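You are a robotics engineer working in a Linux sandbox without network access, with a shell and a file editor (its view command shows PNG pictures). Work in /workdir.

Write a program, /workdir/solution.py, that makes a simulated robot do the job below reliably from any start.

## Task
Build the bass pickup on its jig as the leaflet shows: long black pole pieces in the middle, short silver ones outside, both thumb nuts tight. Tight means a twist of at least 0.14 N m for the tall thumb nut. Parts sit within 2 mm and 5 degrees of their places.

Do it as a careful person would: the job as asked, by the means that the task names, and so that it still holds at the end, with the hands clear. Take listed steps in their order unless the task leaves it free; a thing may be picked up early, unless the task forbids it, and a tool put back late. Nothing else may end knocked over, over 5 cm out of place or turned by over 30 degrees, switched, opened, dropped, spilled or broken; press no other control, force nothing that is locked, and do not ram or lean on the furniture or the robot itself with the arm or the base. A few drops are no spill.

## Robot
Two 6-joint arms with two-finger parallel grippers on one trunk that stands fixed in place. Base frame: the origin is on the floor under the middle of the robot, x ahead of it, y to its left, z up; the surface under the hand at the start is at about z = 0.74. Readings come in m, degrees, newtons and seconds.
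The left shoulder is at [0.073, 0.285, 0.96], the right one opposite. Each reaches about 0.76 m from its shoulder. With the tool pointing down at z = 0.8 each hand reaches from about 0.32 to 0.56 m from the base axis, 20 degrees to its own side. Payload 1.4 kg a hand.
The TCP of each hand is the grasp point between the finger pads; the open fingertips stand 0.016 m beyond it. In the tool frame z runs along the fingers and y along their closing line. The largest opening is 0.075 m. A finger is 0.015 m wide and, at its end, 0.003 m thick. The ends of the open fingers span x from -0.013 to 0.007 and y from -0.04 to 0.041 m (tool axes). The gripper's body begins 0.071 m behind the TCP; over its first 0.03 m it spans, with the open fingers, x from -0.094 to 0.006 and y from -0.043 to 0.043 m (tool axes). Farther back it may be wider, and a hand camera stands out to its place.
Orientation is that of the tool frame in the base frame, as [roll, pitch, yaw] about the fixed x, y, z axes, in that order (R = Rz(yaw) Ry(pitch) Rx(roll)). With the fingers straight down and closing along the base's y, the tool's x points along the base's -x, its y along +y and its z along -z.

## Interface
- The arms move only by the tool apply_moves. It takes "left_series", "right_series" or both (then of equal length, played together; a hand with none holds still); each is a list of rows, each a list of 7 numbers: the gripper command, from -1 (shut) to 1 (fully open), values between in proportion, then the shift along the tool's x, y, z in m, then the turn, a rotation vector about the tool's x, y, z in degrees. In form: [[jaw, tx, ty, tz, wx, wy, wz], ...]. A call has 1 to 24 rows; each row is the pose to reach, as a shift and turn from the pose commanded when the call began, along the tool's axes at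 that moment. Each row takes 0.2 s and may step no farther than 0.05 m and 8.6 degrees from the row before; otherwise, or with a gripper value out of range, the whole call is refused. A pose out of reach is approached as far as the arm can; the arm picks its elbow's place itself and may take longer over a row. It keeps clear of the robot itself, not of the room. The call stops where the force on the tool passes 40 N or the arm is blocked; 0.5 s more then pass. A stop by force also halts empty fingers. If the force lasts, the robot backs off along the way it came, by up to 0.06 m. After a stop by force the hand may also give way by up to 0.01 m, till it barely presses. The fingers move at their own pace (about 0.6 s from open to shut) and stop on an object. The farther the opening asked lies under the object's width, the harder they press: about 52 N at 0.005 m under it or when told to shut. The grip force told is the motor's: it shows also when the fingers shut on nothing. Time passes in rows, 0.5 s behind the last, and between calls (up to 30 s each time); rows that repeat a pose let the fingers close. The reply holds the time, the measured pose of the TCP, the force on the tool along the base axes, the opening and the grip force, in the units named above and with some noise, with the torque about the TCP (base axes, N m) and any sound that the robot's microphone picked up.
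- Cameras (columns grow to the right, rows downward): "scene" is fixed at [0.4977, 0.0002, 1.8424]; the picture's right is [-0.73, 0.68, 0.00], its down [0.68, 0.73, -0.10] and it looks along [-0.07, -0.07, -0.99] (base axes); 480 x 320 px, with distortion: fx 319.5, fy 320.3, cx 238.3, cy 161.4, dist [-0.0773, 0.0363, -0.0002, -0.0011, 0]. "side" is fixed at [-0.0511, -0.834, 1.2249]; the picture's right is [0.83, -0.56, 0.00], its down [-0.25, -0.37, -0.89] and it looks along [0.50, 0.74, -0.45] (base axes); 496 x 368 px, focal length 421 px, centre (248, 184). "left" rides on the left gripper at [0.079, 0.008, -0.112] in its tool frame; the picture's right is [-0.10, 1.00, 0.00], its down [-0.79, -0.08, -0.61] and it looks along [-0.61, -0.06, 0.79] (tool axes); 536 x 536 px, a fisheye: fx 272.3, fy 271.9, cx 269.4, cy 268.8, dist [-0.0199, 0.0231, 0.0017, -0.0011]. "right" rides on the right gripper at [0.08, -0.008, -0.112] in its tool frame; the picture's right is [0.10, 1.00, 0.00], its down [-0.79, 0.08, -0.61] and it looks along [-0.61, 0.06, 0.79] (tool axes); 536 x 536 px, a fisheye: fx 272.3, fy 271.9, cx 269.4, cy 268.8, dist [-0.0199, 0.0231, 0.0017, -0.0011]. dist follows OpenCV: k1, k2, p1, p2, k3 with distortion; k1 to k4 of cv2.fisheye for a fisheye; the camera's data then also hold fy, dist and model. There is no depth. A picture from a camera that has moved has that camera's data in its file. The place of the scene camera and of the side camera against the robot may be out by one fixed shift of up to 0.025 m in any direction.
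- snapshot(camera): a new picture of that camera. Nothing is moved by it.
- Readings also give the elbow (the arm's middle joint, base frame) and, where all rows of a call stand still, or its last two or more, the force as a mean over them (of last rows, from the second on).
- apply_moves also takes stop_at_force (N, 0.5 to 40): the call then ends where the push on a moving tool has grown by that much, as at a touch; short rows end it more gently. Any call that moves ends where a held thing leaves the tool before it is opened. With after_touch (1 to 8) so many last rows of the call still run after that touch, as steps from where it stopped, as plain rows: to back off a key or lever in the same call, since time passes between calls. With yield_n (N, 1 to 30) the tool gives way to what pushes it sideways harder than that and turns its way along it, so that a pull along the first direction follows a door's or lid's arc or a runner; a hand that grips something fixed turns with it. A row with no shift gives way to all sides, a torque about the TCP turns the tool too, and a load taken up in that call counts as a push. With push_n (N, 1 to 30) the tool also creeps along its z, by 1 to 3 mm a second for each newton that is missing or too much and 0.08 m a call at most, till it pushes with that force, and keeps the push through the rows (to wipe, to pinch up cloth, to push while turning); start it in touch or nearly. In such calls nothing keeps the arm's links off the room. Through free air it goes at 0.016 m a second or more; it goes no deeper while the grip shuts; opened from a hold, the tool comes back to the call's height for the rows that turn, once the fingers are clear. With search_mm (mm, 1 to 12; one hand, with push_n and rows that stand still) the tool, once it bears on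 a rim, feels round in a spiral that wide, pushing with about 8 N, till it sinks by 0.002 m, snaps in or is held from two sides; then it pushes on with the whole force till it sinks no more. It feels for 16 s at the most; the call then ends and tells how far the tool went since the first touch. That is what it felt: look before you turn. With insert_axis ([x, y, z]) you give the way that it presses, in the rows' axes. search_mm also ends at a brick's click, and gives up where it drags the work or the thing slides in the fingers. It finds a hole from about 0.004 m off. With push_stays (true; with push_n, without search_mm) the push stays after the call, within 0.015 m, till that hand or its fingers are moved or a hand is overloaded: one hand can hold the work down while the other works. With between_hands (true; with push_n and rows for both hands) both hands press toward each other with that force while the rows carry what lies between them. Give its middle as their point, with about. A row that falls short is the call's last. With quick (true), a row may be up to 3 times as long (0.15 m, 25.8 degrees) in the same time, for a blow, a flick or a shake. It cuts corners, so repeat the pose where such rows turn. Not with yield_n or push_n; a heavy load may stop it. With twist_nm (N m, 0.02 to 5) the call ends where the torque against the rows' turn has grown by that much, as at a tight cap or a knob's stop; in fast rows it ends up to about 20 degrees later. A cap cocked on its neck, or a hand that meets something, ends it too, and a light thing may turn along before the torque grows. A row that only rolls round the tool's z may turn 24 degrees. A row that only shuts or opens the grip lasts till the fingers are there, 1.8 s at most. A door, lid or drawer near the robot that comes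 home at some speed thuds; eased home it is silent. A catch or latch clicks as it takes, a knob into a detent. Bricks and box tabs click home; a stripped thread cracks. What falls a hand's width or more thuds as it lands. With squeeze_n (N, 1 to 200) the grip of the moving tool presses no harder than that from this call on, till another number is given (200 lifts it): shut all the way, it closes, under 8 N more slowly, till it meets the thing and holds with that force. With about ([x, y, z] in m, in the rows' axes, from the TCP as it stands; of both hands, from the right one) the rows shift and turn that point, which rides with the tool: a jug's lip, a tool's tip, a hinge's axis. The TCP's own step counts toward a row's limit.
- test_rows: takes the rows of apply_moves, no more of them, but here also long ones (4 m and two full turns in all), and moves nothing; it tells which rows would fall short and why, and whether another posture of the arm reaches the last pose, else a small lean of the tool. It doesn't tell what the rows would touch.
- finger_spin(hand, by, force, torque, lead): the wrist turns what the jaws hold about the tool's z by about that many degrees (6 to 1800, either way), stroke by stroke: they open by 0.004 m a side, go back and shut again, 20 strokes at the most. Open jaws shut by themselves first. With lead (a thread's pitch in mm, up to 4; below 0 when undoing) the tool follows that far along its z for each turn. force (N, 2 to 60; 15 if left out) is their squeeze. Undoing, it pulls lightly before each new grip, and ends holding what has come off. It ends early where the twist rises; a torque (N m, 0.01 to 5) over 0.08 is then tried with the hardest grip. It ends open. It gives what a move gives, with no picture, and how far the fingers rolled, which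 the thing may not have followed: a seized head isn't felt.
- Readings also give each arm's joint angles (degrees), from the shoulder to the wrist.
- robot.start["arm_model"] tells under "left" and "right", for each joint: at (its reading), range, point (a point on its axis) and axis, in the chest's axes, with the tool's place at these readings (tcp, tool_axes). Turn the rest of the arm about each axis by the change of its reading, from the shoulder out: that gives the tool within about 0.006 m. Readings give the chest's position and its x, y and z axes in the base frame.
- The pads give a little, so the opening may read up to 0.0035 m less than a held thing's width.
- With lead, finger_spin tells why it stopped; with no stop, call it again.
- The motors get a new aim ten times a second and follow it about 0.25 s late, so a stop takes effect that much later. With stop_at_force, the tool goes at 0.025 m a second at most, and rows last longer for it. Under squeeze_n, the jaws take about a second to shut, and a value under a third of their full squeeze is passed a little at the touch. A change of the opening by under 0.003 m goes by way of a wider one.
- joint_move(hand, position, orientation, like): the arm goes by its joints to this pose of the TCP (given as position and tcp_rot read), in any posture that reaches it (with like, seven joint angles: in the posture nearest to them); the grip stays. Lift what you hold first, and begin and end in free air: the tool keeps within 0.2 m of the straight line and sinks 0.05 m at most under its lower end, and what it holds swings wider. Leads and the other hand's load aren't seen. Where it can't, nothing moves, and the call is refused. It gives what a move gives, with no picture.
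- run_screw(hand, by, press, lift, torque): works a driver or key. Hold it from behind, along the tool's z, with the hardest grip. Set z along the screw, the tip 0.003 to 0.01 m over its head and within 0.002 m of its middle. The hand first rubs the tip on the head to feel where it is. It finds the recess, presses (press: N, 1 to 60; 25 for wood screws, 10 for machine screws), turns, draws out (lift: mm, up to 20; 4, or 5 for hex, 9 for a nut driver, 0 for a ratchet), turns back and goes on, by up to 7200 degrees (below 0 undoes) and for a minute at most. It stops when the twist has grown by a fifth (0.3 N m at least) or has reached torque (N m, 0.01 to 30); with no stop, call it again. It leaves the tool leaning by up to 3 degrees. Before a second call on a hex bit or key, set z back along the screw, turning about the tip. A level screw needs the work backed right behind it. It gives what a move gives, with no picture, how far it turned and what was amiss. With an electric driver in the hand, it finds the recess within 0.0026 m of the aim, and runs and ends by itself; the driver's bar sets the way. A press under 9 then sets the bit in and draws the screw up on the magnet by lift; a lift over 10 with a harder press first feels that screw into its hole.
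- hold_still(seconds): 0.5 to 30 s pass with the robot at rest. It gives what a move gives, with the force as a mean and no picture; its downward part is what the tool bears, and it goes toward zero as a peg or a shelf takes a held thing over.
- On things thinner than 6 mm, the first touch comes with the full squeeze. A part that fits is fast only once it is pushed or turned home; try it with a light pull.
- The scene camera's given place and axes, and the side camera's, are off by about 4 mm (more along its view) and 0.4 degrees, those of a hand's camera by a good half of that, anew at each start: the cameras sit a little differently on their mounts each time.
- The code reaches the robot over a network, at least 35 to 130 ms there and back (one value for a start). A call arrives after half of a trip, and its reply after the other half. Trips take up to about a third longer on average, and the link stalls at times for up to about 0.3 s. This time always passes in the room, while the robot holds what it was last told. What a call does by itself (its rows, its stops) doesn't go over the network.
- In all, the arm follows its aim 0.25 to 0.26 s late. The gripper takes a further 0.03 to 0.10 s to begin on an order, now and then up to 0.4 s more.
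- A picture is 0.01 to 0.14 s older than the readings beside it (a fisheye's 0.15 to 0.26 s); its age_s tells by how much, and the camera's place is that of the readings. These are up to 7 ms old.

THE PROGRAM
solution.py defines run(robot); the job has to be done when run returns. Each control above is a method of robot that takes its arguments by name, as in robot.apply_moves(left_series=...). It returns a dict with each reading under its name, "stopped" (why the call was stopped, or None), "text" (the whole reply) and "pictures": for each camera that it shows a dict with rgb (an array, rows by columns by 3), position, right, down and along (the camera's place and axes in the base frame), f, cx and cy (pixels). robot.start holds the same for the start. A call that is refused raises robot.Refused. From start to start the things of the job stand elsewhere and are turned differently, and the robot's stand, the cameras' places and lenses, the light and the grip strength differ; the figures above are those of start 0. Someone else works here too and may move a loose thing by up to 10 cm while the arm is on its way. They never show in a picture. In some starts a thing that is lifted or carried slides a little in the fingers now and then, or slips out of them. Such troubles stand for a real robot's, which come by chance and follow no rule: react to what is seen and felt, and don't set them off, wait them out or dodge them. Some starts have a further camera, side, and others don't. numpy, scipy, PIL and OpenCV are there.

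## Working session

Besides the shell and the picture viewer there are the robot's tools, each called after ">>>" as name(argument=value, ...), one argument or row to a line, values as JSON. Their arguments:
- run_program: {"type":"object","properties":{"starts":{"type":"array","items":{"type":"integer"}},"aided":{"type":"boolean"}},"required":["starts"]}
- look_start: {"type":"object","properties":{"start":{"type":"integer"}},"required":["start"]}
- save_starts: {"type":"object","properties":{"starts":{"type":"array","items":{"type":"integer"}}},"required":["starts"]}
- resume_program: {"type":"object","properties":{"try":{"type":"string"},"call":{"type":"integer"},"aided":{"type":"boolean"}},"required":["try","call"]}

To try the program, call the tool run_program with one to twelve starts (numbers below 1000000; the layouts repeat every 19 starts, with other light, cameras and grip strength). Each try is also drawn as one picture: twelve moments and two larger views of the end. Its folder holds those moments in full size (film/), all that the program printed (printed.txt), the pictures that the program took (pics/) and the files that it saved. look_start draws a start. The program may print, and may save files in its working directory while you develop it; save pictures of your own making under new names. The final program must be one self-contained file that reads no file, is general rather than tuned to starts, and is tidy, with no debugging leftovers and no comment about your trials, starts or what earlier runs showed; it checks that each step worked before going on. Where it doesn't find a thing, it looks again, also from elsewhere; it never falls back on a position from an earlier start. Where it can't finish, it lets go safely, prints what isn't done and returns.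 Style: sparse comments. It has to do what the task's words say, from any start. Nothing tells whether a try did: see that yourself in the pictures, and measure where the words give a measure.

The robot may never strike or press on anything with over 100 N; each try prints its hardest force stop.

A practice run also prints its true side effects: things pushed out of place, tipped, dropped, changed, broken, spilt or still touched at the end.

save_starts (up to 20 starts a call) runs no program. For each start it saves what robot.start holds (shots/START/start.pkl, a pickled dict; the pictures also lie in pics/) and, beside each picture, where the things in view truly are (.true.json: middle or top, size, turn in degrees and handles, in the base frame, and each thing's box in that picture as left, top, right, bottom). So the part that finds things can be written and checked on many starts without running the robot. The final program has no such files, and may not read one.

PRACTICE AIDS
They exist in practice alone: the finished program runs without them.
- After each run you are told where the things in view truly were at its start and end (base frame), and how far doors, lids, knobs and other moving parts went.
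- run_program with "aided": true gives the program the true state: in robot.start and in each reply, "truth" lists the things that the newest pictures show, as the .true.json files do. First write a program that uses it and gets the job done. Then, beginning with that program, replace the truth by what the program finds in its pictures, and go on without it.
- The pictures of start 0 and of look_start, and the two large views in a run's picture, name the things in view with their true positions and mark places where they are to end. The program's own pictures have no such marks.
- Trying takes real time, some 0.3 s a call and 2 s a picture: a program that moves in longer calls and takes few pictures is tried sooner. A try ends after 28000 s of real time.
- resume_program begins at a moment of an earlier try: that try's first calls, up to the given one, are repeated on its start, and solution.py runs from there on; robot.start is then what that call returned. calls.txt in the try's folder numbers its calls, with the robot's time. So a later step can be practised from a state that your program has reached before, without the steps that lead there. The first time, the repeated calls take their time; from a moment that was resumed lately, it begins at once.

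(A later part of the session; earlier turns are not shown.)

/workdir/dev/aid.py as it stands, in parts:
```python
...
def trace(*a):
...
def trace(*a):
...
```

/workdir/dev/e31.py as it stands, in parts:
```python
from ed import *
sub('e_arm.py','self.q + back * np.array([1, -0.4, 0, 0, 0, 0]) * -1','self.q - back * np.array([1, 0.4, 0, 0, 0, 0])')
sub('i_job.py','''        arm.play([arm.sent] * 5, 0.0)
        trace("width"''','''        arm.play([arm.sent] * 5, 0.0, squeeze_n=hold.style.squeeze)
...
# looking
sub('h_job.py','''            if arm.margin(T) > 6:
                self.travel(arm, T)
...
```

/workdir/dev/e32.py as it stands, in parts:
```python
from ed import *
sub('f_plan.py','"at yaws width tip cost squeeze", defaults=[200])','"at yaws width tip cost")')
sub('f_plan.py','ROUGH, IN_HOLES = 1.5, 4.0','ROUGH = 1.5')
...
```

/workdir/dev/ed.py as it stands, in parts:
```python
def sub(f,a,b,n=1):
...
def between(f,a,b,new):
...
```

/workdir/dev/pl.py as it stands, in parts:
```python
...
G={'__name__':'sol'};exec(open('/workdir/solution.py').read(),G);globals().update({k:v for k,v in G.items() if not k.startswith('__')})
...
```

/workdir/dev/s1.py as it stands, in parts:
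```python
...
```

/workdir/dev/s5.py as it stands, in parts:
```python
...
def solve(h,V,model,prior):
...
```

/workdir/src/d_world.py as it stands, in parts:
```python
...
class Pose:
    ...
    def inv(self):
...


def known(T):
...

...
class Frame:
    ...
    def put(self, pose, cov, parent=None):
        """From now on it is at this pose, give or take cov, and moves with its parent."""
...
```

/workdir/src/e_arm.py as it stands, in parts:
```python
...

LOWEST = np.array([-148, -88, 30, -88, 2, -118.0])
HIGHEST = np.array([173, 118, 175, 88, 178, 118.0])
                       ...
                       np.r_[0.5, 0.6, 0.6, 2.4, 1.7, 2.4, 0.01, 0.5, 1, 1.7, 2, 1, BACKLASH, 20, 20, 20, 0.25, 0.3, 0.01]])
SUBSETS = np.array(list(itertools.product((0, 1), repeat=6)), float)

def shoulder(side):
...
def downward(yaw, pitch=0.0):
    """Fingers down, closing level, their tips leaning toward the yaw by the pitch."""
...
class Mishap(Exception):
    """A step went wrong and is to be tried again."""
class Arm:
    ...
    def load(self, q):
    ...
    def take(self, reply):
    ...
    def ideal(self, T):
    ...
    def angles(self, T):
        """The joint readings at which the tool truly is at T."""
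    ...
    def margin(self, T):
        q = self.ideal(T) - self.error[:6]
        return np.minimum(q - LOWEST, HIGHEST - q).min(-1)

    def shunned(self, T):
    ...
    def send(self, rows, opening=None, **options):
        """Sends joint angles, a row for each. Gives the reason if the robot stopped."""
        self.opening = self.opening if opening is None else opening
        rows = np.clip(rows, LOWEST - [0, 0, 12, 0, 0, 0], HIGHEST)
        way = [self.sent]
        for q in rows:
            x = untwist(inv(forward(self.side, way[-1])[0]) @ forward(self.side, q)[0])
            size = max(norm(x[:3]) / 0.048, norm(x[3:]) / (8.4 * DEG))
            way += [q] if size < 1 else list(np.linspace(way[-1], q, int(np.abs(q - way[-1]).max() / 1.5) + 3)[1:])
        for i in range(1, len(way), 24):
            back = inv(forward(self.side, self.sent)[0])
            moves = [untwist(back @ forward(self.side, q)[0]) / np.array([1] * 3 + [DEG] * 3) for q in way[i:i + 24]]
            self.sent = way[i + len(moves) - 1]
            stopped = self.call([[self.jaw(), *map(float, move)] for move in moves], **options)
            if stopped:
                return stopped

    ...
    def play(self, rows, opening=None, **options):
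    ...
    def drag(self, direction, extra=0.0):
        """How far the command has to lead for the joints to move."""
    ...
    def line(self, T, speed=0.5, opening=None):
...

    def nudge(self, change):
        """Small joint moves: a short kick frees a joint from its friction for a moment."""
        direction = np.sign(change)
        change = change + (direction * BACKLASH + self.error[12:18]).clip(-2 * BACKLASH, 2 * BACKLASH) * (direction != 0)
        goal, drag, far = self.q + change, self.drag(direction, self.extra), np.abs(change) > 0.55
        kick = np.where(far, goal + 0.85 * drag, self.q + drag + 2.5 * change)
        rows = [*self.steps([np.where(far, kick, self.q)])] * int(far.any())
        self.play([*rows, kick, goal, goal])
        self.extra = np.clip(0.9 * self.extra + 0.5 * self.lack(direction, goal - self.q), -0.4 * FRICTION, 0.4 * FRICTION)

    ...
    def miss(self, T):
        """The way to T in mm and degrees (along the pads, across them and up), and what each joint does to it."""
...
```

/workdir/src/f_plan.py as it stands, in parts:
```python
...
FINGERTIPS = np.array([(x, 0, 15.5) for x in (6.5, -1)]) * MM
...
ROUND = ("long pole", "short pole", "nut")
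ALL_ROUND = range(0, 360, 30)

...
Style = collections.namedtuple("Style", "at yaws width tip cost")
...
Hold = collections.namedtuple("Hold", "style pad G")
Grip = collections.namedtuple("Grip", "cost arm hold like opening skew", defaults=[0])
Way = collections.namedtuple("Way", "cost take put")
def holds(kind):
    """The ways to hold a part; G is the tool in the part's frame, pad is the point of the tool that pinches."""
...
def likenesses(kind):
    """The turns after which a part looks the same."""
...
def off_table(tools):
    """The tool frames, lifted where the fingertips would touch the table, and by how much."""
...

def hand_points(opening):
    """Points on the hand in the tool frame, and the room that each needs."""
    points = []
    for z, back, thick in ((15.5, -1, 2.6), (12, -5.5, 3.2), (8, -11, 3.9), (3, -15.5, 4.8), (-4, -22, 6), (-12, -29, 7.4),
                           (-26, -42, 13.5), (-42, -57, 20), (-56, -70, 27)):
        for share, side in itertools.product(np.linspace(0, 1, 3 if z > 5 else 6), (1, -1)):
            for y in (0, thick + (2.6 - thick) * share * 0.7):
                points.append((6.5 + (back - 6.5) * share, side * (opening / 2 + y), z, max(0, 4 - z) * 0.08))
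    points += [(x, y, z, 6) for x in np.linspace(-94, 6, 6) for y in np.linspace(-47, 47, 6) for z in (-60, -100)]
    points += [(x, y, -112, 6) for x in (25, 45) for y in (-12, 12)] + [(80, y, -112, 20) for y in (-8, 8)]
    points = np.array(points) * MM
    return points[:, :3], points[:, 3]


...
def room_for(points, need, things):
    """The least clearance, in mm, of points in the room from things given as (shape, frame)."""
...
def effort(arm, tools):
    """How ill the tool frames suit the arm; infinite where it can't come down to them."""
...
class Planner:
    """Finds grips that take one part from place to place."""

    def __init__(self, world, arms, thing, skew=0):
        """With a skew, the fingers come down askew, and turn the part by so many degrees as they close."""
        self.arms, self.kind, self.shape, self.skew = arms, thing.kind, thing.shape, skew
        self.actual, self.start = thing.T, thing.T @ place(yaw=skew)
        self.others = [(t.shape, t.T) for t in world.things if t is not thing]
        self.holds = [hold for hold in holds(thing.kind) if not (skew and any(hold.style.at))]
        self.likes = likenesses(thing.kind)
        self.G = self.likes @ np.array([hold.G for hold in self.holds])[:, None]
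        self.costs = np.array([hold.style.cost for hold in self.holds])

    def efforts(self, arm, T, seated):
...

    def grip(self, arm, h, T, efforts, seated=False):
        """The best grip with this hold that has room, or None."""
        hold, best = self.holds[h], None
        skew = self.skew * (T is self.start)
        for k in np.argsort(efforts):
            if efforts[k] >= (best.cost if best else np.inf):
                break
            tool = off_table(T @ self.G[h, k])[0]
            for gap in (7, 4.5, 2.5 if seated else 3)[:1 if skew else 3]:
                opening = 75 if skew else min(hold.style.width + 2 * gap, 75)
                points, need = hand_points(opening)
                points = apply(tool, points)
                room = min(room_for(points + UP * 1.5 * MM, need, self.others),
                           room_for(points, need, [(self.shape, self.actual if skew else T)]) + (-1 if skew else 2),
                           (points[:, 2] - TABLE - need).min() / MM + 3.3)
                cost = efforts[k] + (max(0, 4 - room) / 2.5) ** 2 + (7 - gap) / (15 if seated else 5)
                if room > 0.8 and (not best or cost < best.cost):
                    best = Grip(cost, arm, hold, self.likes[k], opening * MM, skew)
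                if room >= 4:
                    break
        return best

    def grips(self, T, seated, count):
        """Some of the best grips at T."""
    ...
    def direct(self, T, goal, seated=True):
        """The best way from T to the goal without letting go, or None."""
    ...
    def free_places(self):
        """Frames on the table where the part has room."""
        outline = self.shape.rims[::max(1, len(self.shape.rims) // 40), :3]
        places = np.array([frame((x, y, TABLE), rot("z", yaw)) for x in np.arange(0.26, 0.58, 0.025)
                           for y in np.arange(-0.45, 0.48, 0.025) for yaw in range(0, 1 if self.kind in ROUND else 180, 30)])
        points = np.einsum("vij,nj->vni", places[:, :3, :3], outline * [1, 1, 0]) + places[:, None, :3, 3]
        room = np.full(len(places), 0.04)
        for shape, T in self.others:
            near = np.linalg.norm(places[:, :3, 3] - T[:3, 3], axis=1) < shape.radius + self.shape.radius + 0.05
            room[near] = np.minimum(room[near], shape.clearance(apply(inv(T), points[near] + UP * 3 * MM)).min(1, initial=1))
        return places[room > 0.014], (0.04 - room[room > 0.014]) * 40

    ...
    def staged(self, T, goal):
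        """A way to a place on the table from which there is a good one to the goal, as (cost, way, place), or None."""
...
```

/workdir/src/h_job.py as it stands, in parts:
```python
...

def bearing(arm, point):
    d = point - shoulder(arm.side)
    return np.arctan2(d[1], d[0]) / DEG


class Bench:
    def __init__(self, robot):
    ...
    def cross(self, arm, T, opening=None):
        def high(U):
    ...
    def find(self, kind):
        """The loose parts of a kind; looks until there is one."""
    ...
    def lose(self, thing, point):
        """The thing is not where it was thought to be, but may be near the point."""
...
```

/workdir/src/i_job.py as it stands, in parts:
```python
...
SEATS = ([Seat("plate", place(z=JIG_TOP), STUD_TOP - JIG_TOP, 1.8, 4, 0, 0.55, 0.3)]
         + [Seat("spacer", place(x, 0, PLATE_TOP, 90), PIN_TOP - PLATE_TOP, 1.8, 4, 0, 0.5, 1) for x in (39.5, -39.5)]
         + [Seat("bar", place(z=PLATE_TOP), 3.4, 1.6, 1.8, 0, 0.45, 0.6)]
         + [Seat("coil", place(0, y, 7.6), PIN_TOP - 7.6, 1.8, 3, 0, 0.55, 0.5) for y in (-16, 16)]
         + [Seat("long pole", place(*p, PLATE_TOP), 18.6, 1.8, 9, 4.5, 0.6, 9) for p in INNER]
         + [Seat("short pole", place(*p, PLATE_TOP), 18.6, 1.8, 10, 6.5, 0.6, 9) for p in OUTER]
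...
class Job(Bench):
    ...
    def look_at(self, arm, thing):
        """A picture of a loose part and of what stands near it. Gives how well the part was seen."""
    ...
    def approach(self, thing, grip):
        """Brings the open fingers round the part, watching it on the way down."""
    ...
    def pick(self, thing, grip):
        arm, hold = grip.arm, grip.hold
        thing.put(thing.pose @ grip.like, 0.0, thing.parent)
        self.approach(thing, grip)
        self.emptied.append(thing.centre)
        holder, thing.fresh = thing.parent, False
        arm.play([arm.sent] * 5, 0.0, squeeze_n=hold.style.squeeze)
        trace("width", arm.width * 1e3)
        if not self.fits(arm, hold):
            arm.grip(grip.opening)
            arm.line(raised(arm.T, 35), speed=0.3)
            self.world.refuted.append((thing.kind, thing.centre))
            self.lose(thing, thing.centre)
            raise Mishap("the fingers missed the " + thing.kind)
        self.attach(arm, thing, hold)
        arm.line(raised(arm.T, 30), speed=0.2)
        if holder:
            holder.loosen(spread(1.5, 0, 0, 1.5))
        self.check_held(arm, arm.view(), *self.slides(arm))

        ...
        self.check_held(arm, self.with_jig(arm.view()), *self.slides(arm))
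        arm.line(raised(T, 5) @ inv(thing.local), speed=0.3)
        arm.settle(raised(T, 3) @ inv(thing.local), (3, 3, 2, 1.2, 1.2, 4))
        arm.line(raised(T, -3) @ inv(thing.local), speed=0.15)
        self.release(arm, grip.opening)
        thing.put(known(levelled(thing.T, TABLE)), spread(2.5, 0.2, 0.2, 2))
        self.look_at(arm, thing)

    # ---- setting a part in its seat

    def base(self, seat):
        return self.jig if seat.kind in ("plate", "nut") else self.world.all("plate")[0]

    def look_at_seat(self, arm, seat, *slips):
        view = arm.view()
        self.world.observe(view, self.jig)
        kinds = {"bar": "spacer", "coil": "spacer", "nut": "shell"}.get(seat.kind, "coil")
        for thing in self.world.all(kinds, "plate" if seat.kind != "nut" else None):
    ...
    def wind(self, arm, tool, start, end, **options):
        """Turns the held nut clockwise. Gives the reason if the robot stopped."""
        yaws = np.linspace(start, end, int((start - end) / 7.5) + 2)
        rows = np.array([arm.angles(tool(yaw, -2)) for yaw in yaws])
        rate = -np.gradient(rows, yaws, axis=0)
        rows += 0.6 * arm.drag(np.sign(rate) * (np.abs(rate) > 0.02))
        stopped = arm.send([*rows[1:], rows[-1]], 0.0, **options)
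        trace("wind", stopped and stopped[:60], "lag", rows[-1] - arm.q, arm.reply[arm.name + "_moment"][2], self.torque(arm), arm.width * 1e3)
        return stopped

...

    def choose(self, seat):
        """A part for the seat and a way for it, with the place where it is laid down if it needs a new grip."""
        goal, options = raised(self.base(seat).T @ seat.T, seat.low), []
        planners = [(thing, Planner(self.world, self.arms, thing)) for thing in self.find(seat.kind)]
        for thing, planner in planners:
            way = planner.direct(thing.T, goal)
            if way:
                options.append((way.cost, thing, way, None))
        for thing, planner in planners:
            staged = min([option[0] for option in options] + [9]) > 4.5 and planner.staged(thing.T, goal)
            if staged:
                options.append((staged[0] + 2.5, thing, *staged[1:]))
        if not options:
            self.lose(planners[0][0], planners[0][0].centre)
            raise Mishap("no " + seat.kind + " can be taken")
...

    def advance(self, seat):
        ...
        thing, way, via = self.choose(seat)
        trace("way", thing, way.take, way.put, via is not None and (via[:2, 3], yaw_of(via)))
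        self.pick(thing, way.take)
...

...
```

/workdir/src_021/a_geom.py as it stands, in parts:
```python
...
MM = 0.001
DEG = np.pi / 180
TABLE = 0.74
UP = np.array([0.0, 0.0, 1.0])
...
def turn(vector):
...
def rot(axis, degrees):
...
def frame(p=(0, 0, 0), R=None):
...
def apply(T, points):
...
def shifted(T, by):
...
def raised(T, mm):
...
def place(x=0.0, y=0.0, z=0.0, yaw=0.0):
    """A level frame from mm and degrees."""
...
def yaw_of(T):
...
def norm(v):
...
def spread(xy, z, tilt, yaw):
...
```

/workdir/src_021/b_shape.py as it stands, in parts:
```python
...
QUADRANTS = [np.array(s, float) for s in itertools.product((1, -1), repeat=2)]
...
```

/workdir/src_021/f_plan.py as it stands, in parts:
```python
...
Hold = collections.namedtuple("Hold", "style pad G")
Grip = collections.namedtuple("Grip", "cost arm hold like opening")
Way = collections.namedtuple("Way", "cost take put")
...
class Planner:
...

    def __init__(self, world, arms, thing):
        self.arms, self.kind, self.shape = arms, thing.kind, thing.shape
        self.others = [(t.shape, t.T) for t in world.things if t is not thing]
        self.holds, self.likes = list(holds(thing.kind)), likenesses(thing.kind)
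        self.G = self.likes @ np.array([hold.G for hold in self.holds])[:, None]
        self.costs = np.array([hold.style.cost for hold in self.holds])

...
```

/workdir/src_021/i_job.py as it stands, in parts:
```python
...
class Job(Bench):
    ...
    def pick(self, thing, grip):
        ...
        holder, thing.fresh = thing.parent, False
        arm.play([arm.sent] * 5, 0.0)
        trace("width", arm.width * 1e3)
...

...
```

```bash
cd /workdir; ls shots/8 shots/8/* | head -20; python3 - <<'E'
import pickle,numpy as np
for k,T in pickle.load(open('/workdir/dev/lay/8.pkl','rb')): print(k,(T[:3,3]*1e3).round(0),round(np.degrees(np.arctan2(T[1,0],T[0,0]))))
import cv2
s=pickle.load(open('/workdir/shots/8/start.pkl','rb'))
im=s['pictures']['scene']['rgb'][40:300,60:420]
cv2.imwrite('/workdir/v/a.png',cv2.resize(im[...,::-1],None,fx=3,fy=3,interpolation=cv2.INTER_CUBIC))
E
```

```text
shots/8/start.pkl

shots/8:
pics
start.pkl

shots/8/pics:
000_left.json
000_left.png
000_left.true.json
000_right.json
000_right.png
000_right.true.json
000_scene.json
000_scene.png
000_scene.true.json
000_side.json
000_side.png
000_side.true.json
jig [550. -29. 739.] 90
leaflet [ 796. -104.  871.] -79
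tray [593. 199. 740.] 92
rack [ 524. -250.  740.] 125
shell [ 395. -104.  740.] 1
plate [311. 169. 740.] 93
coil [342.  98. 740.] 39
coil [740. 238. 740.] 84
long pole [ 547. -253.  745.] 125
short pole [ 519. -272.  745.] 125
short pole [ 530. -228.  745.] 125
long pole [ 502. -248.  745.] 125
short pole [ 564. -278.  745.] 125
long pole [ 536. -297.  745.] 125
short pole [ 485. -223.  745.] 125
spacer [528. 229. 754.] 92
spacer [531. 164. 754.] 92
nut [ 622. -304.  740.] 0
nut [ 530. -433.  740.] 0
long pole [675. -21. 740.] 0
```

View /workdir/v/a.png

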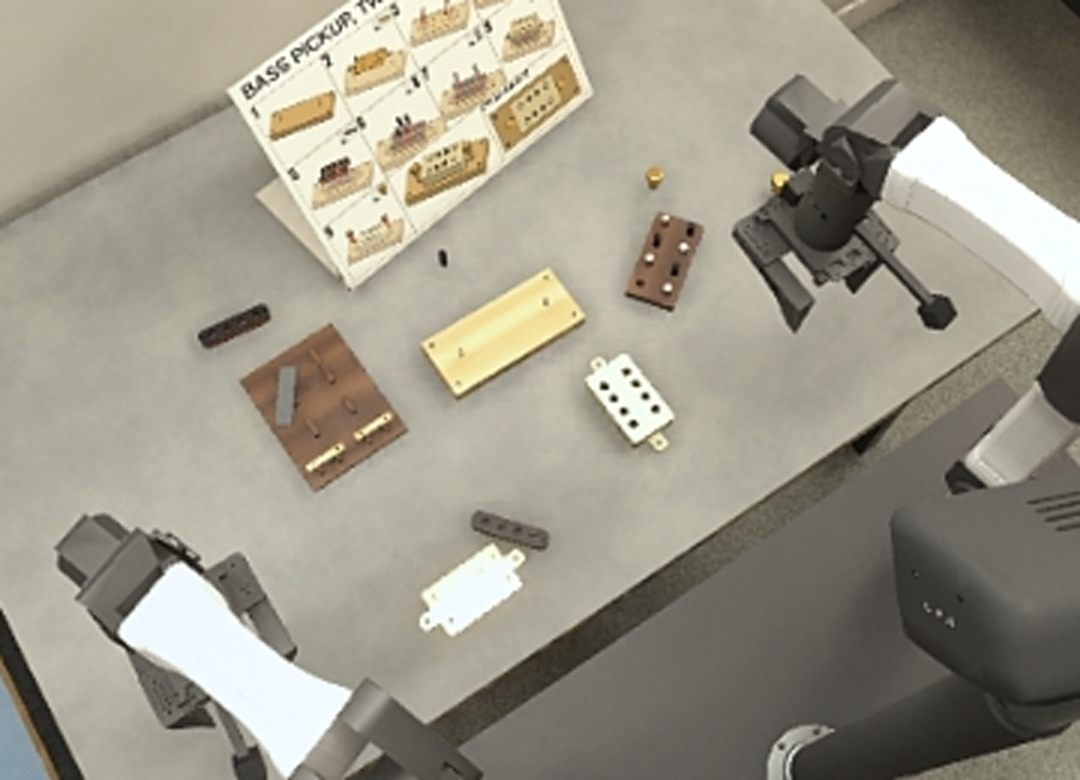

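```bash
cd /workdir/dev; cat > e33.py <<'E'
from ed import *
sub('f_plan.py','''"cost arm hold like opening skew", defaults=[0])''','''"cost arm hold like opening")''')
between('f_plan.py','    def __init__(self, world, arms, thing, skew=0):','        self.G = self.likes','''    def __init__(self, world, arms, thing):
        self.arms, self.kind, self.shape = arms, thing.kind, thing.shape
        self.others = [(t.shape, t.T) for t in world.things if t is not thing]
        self.holds, self.likes = list(holds(thing.kind)), likenesses(thing.kind)
        self.outline = self.shape.rims[::max(1, len(self.shape.rims) // 40), :3]
''')
between('f_plan.py','        skew = self.skew','        return best','''        for k in np.argsort(efforts):
            if efforts[k] >= (best.cost if best else np.inf):
                break
            tool = off_table(T @ self.G[h, k])[0]
            for gap in (7, 4.5, 2.5 if seated else 3):
                opening = min(hold.style.width + 2 * gap, 75)
                room = self.room(tool, opening, T)
                cost = efforts[k] + (max(0, 4 - room) / 2.5) ** 2 + (7 - gap) / (15 if seated else 5)
                if room > 0.8 and (not best or cost < best.cost):
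                    best = Grip(cost, arm, hold, self.likes[k], opening * MM)
                if room >= 4:
                    break
''')
sub('f_plan.py','''    def grip(self, arm, h, T''','''    def room(self, tool, opening, T):
        """The room, in mm, that the hand has beside the part at T."""
        points, need = hand_points(opening)
        points = apply(tool, points)
        return min(room_for(points + UP * 1.5 * MM, need, self.others), room_for(points, need, [(self.shape, T)]) + 2,
                   (points[:, 2] - TABLE - need).min() / MM + 3.3)

    def grip(self, arm, h, T''')
sub('f_plan.py','''        outline = self.shape.rims[::max(1, len(self.shape.rims) // 40), :3]
        places''','''        places''')
sub('f_plan.py','places[:, :3, :3], outline * [1, 1, 0]','places[:, :3, :3], self.outline * [1, 1, 0]')
sub('f_plan.py','''def hand_points(''','''def bearing(arm, point):
    d = point - shoulder(arm.side)
    return np.arctan2(d[1], d[0]) / DEG


def hand_points(''')
sub('h_job.py','''def bearing(arm, point):
    d = point - shoulder(arm.side)
    return np.arctan2(d[1], d[0]) / DEG


''','')
open('/workdir/src/f_plan.py','a').write('''
    def dragged(self, T, point, way):
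        """The part's frames as a point of it is drawn along the way, 5 mm apart, while it has room."""
        gyration = (self.shape.high[:2] ** 2).sum() / 4
        for _ in range(16):
            lever = np.cross(UP, T[:3, :3] @ point)
            push = np.linalg.solve(np.eye(3) + np.outer(lever, lever) / gyration, way * 5 * MM)
            T = frame(T[:3, 3] + push, turn(UP * (lever @ push) / gyration) @ T[:3, :3])
            points = apply(T, self.outline) + UP * 2 * MM
            if abs(T[:3, 1] @ way) < 0.45 or room_for(points, np.zeros(len(points)), self.others) < 4:
                return
            yield T

    def raked(self, T):
        """For a part that no grip reaches: shut fingertips hook behind it and draw it nearer. Gives (grip, pull, place)."""
        slab, best = max(self.shape.slabs, key=lambda s: s.z1), (np.inf, None)
        style = Style((0, 0), (), 0, max(1.0, slab.z1 / MM - 6), 0)
        for arm, sign, along, swing in itertools.product(self.arms, QUADRANTS, (0.35, 0.75), (-20, -10, 0, 10, 20)):
            point = np.r_[slab.half * sign * [along, 1], 0]
            heading = bearing(arm, apply(T, point)) + swing
            way, facing = -rot("z", heading)[:, 0], T[:3, 1] * sign[1]
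            for pitch in range(20, 56, 5) if facing @ way < -0.6 else ():
                R = downward(heading, pitch)
                tip = apply(T, point + UP * style.tip * MM) + facing * 4 * MM - way * 6 * MM * np.tan(pitch * DEG)
                hook = frame(tip - R @ FINGERTIPS[0], R)
                cost = effort(arm, hook)
                if cost >= best[0] or self.room(hook, 0, T) < 1:
                    continue
                for step, U in enumerate(self.dragged(T, point, way), 1):
                    end = shifted(hook, way * (5 * step + 4) * MM)
                    if self.room(end, 0, raised(T, -99)) < 1:
                        break
                    total = cost + min(9 - step / 5, *[(self.efforts(a, U, False).min(1) + self.costs).min() for a in self.arms])
                    if total < best[0] and step > 3:
                        best = total, (Grip(cost, arm, Hold(style, None, inv(T) @ hook), None, 0.0), end[:3, 3] - hook[:3, 3], U)
        return best[1]
''')
# body
sub('e_arm.py','''        q = self.ideal(T) - self.error[:6]
        return np.minimum(q - LOWEST, HIGHEST - q).min(-1)
''','''        """Degrees to the nearest joint limit, or about as many to the robot's stand."""
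        q = self.ideal(T) - self.error[:6]
        x, y, z = np.moveaxis(T[..., :3, :3] @ HAND_CORNERS.T + T[..., :3, 3:], -2, 0)
        clear = np.max([x - STAND[0], np.abs(y) - STAND[1], z - STAND[2]], 0).min(-1)
        return np.minimum(np.minimum(q - LOWEST, HIGHEST - q).min(-1), clear / (2 * MM))
''')
sub('e_arm.py','''SUBSETS = ''','''STAND = (0.188, 0.33, 0.91)
HAND_CORNERS = np.array([*itertools.product((-94, 6), (-45, 45), (-60, -110)), (6, 40, 15), (6, -40, 15), (90, 0, -112)]) * MM
SUBSETS = ''')
sub('i_job.py','arm.play([arm.sent] * 5, 0.0, squeeze_n=hold.style.squeeze)','arm.play([arm.sent] * 5, 0.0)')
E
python3 e33.py; ./mk.sh x4.py; cat > p14.py <<'E'
from pl import *
import time
for s in map(int,sys.argv[1:]):
    job=load(s);out=[]
    for t in list(job.world.things):
        if t.kind not in ('coil','shell','bar'): continue
        seat=[x for x in SEATS if x.kind==t.kind][0]
        goal=job.jig.T@(place(z=20)@seat.T)
        P=Planner(job.world,job.arms,t);way=P.direct(t.T,goal)
        if way and way.cost<4.5: continue
        st=P.staged(t.T,goal)
        print(s,t,'direct',way and (round(way.cost,1),way.take),'staged',st and (round(st[0],1),st[1].take))
        if not st or st[1].take.cost>3:
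            t0=time.time();r=P.raked(t.T)
            if r:
                g=P.grips(r[2],False,2);g=g and min(g,key=lambda g:g.cost+g.hold.style.cost)
                print('     rake %.1fs'%(time.time()-t0),r[0].arm,round(r[0].cost,1),r[0].arm.ideal(t.T@r[0].hold.G).round(0),'pull',(r[1]*1e3).round(0),'to',(r[2][:2,3]*1e3).round(0),round(yaw_of(r[2])),g)
            else: print('     no rake')
E
python3 p14.py 0 1 2 3 4 5 6 7 8 > /tmp/a.txt & python3 p14.py 9 10 11 12 13 14 15 16 17 18 > /tmp/b.txt; wait; cat /tmp/a.txt /tmp/b.txt
```

```text
0 shell(688,-355,0.2,54,0.1) direct None staged None
10 coil(640,46,-0.2,24,0.2) direct None staged NoneTraceback (most recent call last):
  File "/workdir/dev/p14.py", line 17, in <module>
    print('     rake %.1fs'%(time.time()-t0),r[0].arm,round(r[0].cost,1),r[0].arm.ideal(t.T@r[0].hold.G).round(0),'pull',(r[1]*1e3).round(0),'to',(r[2][:2,3]*1e3).round(0),round(yaw_of(r[2])),g)
                                                      ~~~~~^^^^^^^^^^^^^
TypeError: type numpy.ndarray doesn't define __round__ method
Traceback (most recent call last):
  File "/workdir/dev/p14.py", line 17, in <module>
    print('     rake %.1fs'%(time.time()-t0),r[0].arm,round(r[0].cost,1),r[0].arm.ideal(t.T@r[0].hold.G).round(0),'pull',(r[1]*1e3).round(0),'to',(r[2][:2,3]*1e3).round(0),round(yaw_of(r[2])),g)
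                                                      ~~~~~^^^^^^^^^^^^^
TypeError: type numpy.ndarray doesn't define __round__ method
```

```bash
cd /workdir/dev; sed -i 's/round(r\[0\].cost,1)/round(float(r[0].cost),1)/' p14.py; python3 p14.py 0 1 2 3 4 5 6 7 8 > /tmp/a.txt & python3 p14.py 9 10 11 12 13 14 15 16 17 18 > /tmp/b.txt; wait; cat /tmp/a.txt /tmp/b.txt | sed 's/np.float64//g'
```

```text
0 shell(688,-355,0.2,54,0.1) direct None staged None
     rake 4.6s right 2.6 [ -4.  68.  63.  -3. 109.  14.] pull [-66.  34.   0.] to [ 651. -321.] 9 <right w59@0 p40 y0 o73 c1.2>
1 coil(573,42,-0.0,85,0.1) direct ((5.4), <right w21@0 p50 y0 o35 c3.6>) staged ((5.9), <right w21@0 p50 y0 o35 c3.6>)
     rake 7.4s left 1.2 [26. 59. 75.  8. 97.  9.] pull [-47.  13.   0.] to [546.  49.] 138 <left w21@0 p30 y180 o35 c0.7>
3 shell(641,29,0.2,93,0.2) direct None staged None
     rake 2.5s right 3.6 [24. 76. 48.  3. 80. -7.] pull [-36. -26.   0.] to [629.  17.] 63 <right w59@0 p55 y0 o65 c4.2>
3 coil(662,195,-0.1,62,0.1) direct None staged None
     rake 7.6s left 1.7 [12. 63. 69.  4. 82. -8.] pull [-54.  23.   0.] to [638. 196.] 4 <left w21@0 p40 y0 o35 c1.2>
4 coil(618,247,0.1,83,0.0) direct None staged None
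     rake 5.6s left 1.1 [ 2. 60. 69. 16. 90.  0.] pull [-69.   3.   0.] to [592. 254.] 151 <left w21@26 p25 y0 o35 c0.4>
7 coil(713,474,-2.5,9,1.3) direct ((5.1), <left w21@0 p50 y0 o35 c3.5>) staged ((5.2), <left w21@0 p50 y0 o35 c3.5>)
     no rake
8 coil(740,238,-0.0,84,0.1) direct None staged None
     rake 0.5s left 6.9 [ 1. 85. 31. 10. 80. -7.] pull [-53.  12.   0.] to [723. 249.] 137 <left w21@26 p50 y0 o35 c3.8>
10 coil(640,46,-0.2,24,0.2) direct None staged None
     rake 2.5s left 2.0 [ 24.  66.  62.  10.  74. -16.] pull [-30.  32.   0.] to [622.  53.] -17 <left w21@0 p35 y0 o35 c2.1>
11 shell(601,-234,0.3,105,0.3) direct None staged None
     rake 9.7s right 1.1 [ 6. 57. 76.  8. 90.  0.] pull [-79.  -8.   0.] to [ 536. -225.] 74 <right w59@0 p-5 y180 o73 c0.2>
11 coil(571,65,-0.2,68,0.2) direct None staged ((7.3), <right w21@0 p45 y0 o35 c2.7>)
11 bar(649,-83,-0.3,91,0.1) direct None staged ((6.6), <right w69@0 p40 y180 o75 c2.3>)
13 bar(616,-19,-0.8,171,1.2) direct None staged ((5.4), <right w21@22 p40 y0 o35 c2.1>)
18 coil(250,130,0.2,3,0.0) direct None staged ((1.3), <left w21@0 p-20 y0 o35 c0.5>)
```

```bash
cd /workdir/dev; cat > e34.py <<'E'
from ed import *
sub('e_arm.py','LOWEST = np.array([-148, -88, 30,','LOWEST = np.array([-148, -88, 26,')
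sub('e_arm.py','LOWEST - [0, 0, 12, 0, 0, 0]','LOWEST - [0, 0, 8, 0, 0, 0]')
sub('e_arm.py','''    def nudge(self, change):''','''    def led(self, frames, share):
        """Rows from the first frame through the others, in which each moving joint is led by a share of its friction."""
        rows = np.array([self.angles(T) for T in frames])
        rate = np.gradient(rows, axis=0)
        rows += share * self.drag(np.sign(rate) * (np.abs(rate) > 0.1))
        return [*rows[1:], rows[-1]]

    def nudge(self, change):''')
between('i_job.py','        rows = np.array([arm.angles(tool(yaw, -2))','        trace("wind"','''        rows = arm.led([tool(yaw, -2) for yaw in yaws], 0.6)
        stopped = arm.send(rows, 0.0, **options)
''')
sub('i_job.py','''    # ---- setting a part in its seat
''','''    def rake(self, thing, grip, pull, T):
        arm = grip.arm
        self.approach(thing, grip)
        start = thing.T @ grip.hold.G
        thing.put(known(T), spread(9, 0.2, 0.2, 14))
        way = np.linspace(0, 1, int(norm(pull) / 0.003))
        arm.play(arm.led([shifted(start, pull * s - UP * 3 * MM * min(1, 4 * s)) for s in way], 0.85))
        trace("raked", arm.miss(shifted(start, pull))[0])
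        arm.line(raised(arm.T, 30), speed=0.3)
        arm.line(raised(arm.T, 30), opening=0.075)
        if self.look_at(arm, thing) < 0.35:
            self.lose(thing, thing.centre)

    # ---- setting a part in its seat
''')
between('i_job.py','    def choose(self, seat):','        trace("way"','''    def choose(self, seat, planners):
        """A part for the seat and a way for it, with the place where it is laid down if it needs a new grip."""
        goal, options = raised(self.base(seat).T @ seat.T, seat.low), []
        for thing, planner in planners:
            way = planner.direct(thing.T, goal)
            if way:
                options.append((way.cost, thing, way, None))
        for thing, planner in planners:
            staged = min([option[0] for option in options] + [9]) > 4.5 and planner.staged(thing.T, goal)
            if staged:
                options.append((staged[0] + 2.5, thing, *staged[1:]))
        return min(options, key=lambda option: option[0], default=(np.inf, None, None, None))

    def advance(self, seat):
        """Brings a part into the seat, or to a better place for that."""
        planners = [(thing, Planner(self.world, self.arms, thing)) for thing in self.find(seat.kind)]
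        cost, thing, way, via = self.choose(seat, planners)
        for far, planner in planners if cost > 11 and seat.kind in RAKED else ():
            raked = planner.raked(far.T)
            if raked and (not way or raked[0].cost < way.take.cost - 1):
                trace("rake", far, raked[0].arm, raked[0].cost, raked[1] * 1e3, raked[2][:2, 3] * 1e3, yaw_of(raked[2]))
                return self.rake(far, *raked)
        if not way:
            self.lose(planners[0][0], planners[0][0].centre)
            raise Mishap("no " + seat.kind + " can be taken")
''')
sub('f_plan.py','''ALL_ROUND =''','''RAKED = ("spacer", "bar", "coil", "shell")
ALL_ROUND =''')
sub('f_plan.py','slab.z1 / MM - 6), 0)','slab.z1 / MM - 5.5), 0)')
sub('f_plan.py','facing * 4 * MM - way * 6 * MM','facing * 3.5 * MM - way * 5.5 * MM')
sub('f_plan.py','cost = effort(arm, hook)','cost = float(effort(arm, hook))')
E
python3 e34.py; ./mk.sh x4.py; cat sall.sh; ls; ls ../runs/022_start8/rec | wc -l; cat ../runs/022_start8/dbg.txt | cut -c1-220 | head -60
```

```text
(python3 s2.py 0 1 2 3 5 7 > /tmp/sa.txt 2>&1 &  python3 s2.py 8 9 10 15 16 17 > /tmp/sb.txt 2>&1; wait); cat /tmp/sa.txt /tmp/sb.txt | grep -E "TRUTH|COUNT|Error|line"
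cat /tmp/sa.txt /tmp/sb.txt | grep found | sed 's/(.*) / /; s/ pole/pole/' | python3 -c "
import sys,collections,numpy as np
D=collections.defaultdict(list)
for l in sys.stdin: p=l.split();D[p[1]].append(list(map(float,p[2:])))
for k,v in D.items(): print(k,len(v),*[np.percentile(c,[0,10,50,90,100]).round(2) for c in np.array(v).T])"
aid.py
base.py
body.py
body2.pkl
body3.py
body4.py
brief.sh
cal.py
d1.py
e1.py
e2.py
e3.py
e30.py
e31.py
e32.py
e33.py
e34.py
e4.py
e5.py
e6.py
e7.py
ed.py
fake.py
jigposes.pkl
jigposes2.pkl
l1.py
lay
lay.py
layouts.pkl
lib0.py
mk.sh
o1.py
o10.py
o11.py
o12.py
o13.py
o2.py
o3.py
o4.py
o5.py
o6.py
o7.py
o8.py
o9.py
ov.py
p1.py
p10.py
p11.py
p12.py
p13.py
p14.py
p2.py
p3.py
p4.py
p5.py
p6.py
p7.py
p8.py
p9.py
pl.py
rep.py
s1.py
s10.py
s2.py
s3.py
s4.py
s5.py
s6.py
s7.py
s8.py
s9.py
sall.sh
shapes_p.py
vis.py
x1.py
x2.py
x3.py
x4.py
x5.py
x6.py
59
  31   found tray(592,198,0.1,92,0.4) 0.62 -0.7243509 0.47157848
  31   found rack(524,-251,0.3,125,0.1) 0.65 -0.70879084 0.36865854
  31   found shell(395,-104,0.6,1,0.1) 0.73 -0.09696027 0.07517062
  31   found plate(310,168,0.1,93,0.1) 0.74 0.33192763 -0.1505819
  31   found coil(342,97,0.0,40,0.1) 0.67 -0.7019153 0.06489897
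  31   found coil(739,238,-0.0,84,0.1) 0.55 -1.2200556 0.14831388
  31   found long pole(547,-253,4.7,125,0.3) 0.79 -1.3477473 0.028985262
  31   found short pole(519,-272,4.8,125,0.6) 0.61 0.14301006 0.011135966
  31   found short pole(530,-228,4.6,125,0.8) 0.56 0.08734224 0.015119612
  31   found long pole(502,-248,4.7,125,0.2) 0.66 -1.1358491 -0.04520011
  31   found short pole(564,-277,4.7,125,0.6) 0.59 0.0631052 0.03166289
  31   found long pole(536,-297,4.8,125,0.1) 0.77 -1.318263 -0.0027108192
  31   found short pole(485,-223,4.7,125,0.6) 0.64 0.25709853 -0.030063033
  31   found spacer(527,229,14.0,92,0.2) 0.65 0.2365957 0.19634403
  31   found spacer(530,164,14.2,92,0.3) 0.71 0.22921292 0.28362346
  31   found nut(623,-304,-0.1,-0,0.1) 0.76 -0.4696622 0.92677826
  31   found nut(531,-433,-0.1,0,0.0) 0.7 -0.12115695 0.42410263
  31 search_at [ 0.18 -0.3   0.75] bar
  35 search_at [ 0.18 -0.33  0.75] bar
  39 search_at [ 0.52 -0.25  0.75] long pole
  43   found long pole(513,-203,5.1,125,1.3) 0.49 -0.599468 0.19212863
  43 surveyed [jig(550,-29,-0.9,90,0.1), leaflet(796,-102,131.2,-80,68.9), tray(592,199,-0.1,92,0.2), rack(525,-250,0.1,125,0.1), shell(395,-104,0.6,1,0.1), plate(310,168,0.0,93,0.1), coil(342,97,0.1,40,0.1), coil(739,23
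  43 missing bar 0
  43 search_at [ 0.18 -0.14  0.74] bar
  47 search_at [ 0.29 -0.17  0.74] bar
  51 search_at [0.29 0.   0.74] bar
  55 search_at [ 0.29 -0.34  0.74] bar
  59   found bar(208,-320,10.7,90,17.7) 0.56 -0.4437943 0.044958904
  59 all [jig(549,-29,-0.9,90,0.1), leaflet(796,-102,131.2,-80,68.9), tray(592,199,-0.2,92,0.2), rack(525,-250,0.1,125,0.1), shell(395,-104,0.6,1,0.1), plate(310,168,0.1,93,0.1), coil(342,97,0.1,40,0.1), coil(739,238,-0.
  59 way coil(739,238,-0.0,84,0.1) (<left w47@0 p50 y180 o54 c4.5>, <left w47@0 p50 y180 o54 c2.3>, array([0.56, 0.35]))
  64    see 62 l coil:0.74(2.4,0.2)
  67    see 64 l coil:0.72(0.2,0.1)
  74    see 67 l coil:0.66(0.6,0.0)
  79    see 74 l coil:0.63(1.0,0.1)
  79    see 79 l coil:0.66(1.1,0.1)
  79 grasp [ 0.26 -0.79 -1.21  0.09 -0.49  0.08]
  80 width 47.5
  81   ! apply_moves stopped in row 7 (left hand): the held thing left the tool; the commanded pose is now the measured one ['stopped in row 7 (left hand): the held thing left the tool; the commanded pose is now the meas
  82 MISHAP stopped in row 7 (left hand): the held thing left the tool
  84 cpu 96.35 real 593.72
```

```bash
cd /workdir/dev; cat rep.py s2.py; python3 - <<'E'
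import json
for s in range(19):
    for t in json.load(open(f'/workdir/shots/{s}/pics/000_scene.true.json')):
        if isinstance(t,dict) and 'ferrite' in t.get('name',''): print(s,{k:v for k,v in t.items() if k not in('name','box')})
E
```

```text
# replays recorded replies: from rep import *; robot=Replay(dir)
import pickle,os,sys,glob,time,json,numpy as np
G={'__name__':'sol'};exec(open('/workdir/solution.py').read(),G);globals().update({k:v for k,v in G.items() if not k.startswith('__')})
def records(run):
    d=glob.glob('/workdir/runs/'+run)[0]
    return pickle.load(open(d+'/start.pkl','rb')),[pickle.load(open(f,'rb')) for f in sorted(glob.glob(d+'/rec/*.pkl'))]
class Stub:
    def __init__(s,start): s.start=start
def replay_views(run):
    """yields (job, arm, view) for each hand picture"""
    start,rec=records(run);job=Job(Stub(start))
    for arm in job.arms: arm.find_mount(arm.view(start['pictures'][arm.name]))
    for name,r in rec:
        if name!='snapshot':
            for arm in job.arms:
                q=np.array(r[arm.name+'_joint angles'])[[0,1,3,4,5,6]]
                if np.abs(q-arm.q).max()>0.3: arm.take(r)
        else:
            for arm in job.arms:
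                if arm.name in r['pictures']: yield job,arm,arm.view(r['pictures'][arm.name])
def truths(run):
    start,rec=records(run);L=list(start['truth'])
    for name,r in rec: L+=r.get('truth') or []
    return list({(t['name'],tuple(np.round(t['centre'],2))):t for t in L}.values())
import s1
from s1 import *
def survey(s):
    job,views=calibrated(s);s1.VERB=True;t0=time.time()
    F=Finder(job.world,views);F.search_leaflet();F.search_all()
    s1.VERB=False;pickle.dump([(t.kind,t.T) for t in job.world.things],open('lay/%d.pkl'%s,'wb'))
    for t in truths('013_start%d'%s):
        if t['name'] not in KINDS: continue
        k=KINDS[t['name']];c=[x for x in job.world.all(k)];d=min([norm(x.centre-t['centre']) for x in c]+[9])
        if d>.004: print('TRUTH',k,t['centre'],t['tilt'],round(d*1e3,1))
    print('COUNT',s,{k:F.missing(k) for k in LOOKS if F.missing(k)},job.world.all('leaflet'),round(time.time()-t0))
for s in sys.argv[1:]: survey(int(s))
```

```bash
cd /workdir/dev; cat s1.py; python3 - <<'E'
import pickle
for s in range(19):
    st=pickle.load(open(f'/workdir/shots/{s}/start.pkl','rb'))
    import json
    j=json.load(open(f'/workdir/shots/{s}/pics/000_scene.true.json'))
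    L=j if isinstance(j,list) else [v for v in j.values() if isinstance(v,list)][0]
    print(s,[(t.get('centre'),t.get('tilt'),t.get('size')) for t in L if 'ferrite' in t['name']])
E
```

```text
from rep import *
import rep
QUIET[0]=True
G['trace']=lambda *a:print(*[round(float(x),2) if isinstance(x,float) else x for x in a]) if VERB else None
VERB=False
def calibrated(s):
    views=[];first=set()
    for job,arm,view in replay_views('013_start%d'%s):
        w=job.world;guess=None
        if arm.name not in first:
            sc,T=TEMPLATES['jig'][0].spots([view],[clear_part(view)],(.33,.67,-.22,.27),1,1.5)[0]
            if not w.things: job.jig=w.add('jig',known(T),spread(40,.3,.05,8))
            guess=inv(view.camera().T)@T;first.add(arm.name)
        if clearness(view,job.jig.shape,job.jig.T)>.12: w.observe(view,job.jig,guess=guess,least=.45)
        views.append(w.keep(view))
    return job,views
0 [([0.607, -0.028, 0.743], 0, [0.069, 0.021, 0.006])]
1 [([0.653, 0.276, 0.743], 0, [0.069, 0.021, 0.006])]
2 [([0.387, 0.016, 0.743], 0, [0.069, 0.021, 0.006])]
3 [([0.566, 0.537, 0.743], 0, [0.069, 0.021, 0.006])]
4 [([0.325, -0.111, 0.743], 0, [0.069, 0.021, 0.006])]
5 [([0.556, -0.078, 0.743], 0, [0.069, 0.021, 0.006])]
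6 [([0.351, 0.084, 0.743], 0, [0.069, 0.021, 0.006])]
7 [([0.316, 0.37, 0.743], 0, [0.069, 0.021, 0.006])]
8 [([0.621, 0.228, 0.757], 15, [0.069, 0.021, 0.006])]
9 [([0.426, 0.195, 0.743], 0, [0.069, 0.021, 0.006])]
10 [([0.371, 0.289, 0.743], 0, [0.069, 0.021, 0.006])]
11 [([0.65, -0.083, 0.743], 0, [0.069, 0.021, 0.006])]
12 [([0.333, 0.341, 0.743], 0, [0.069, 0.021, 0.006])]
13 [([0.616, -0.017, 0.743], 0, [0.069, 0.021, 0.006])]
14 [([0.641, 0.414, 0.743], 0, [0.069, 0.021, 0.006])]
15 [([0.311, 0.045, 0.743], 0, [0.069, 0.021, 0.006])]
16 [([0.336, -0.03, 0.743], 0, [0.069, 0.021, 0.006])]
17 [([0.559, -0.11, 0.743], 0, [0.069, 0.021, 0.006])]
18 [([0.32, -0.051, 0.743], 0, [0.069, 0.021, 0.006])]
```

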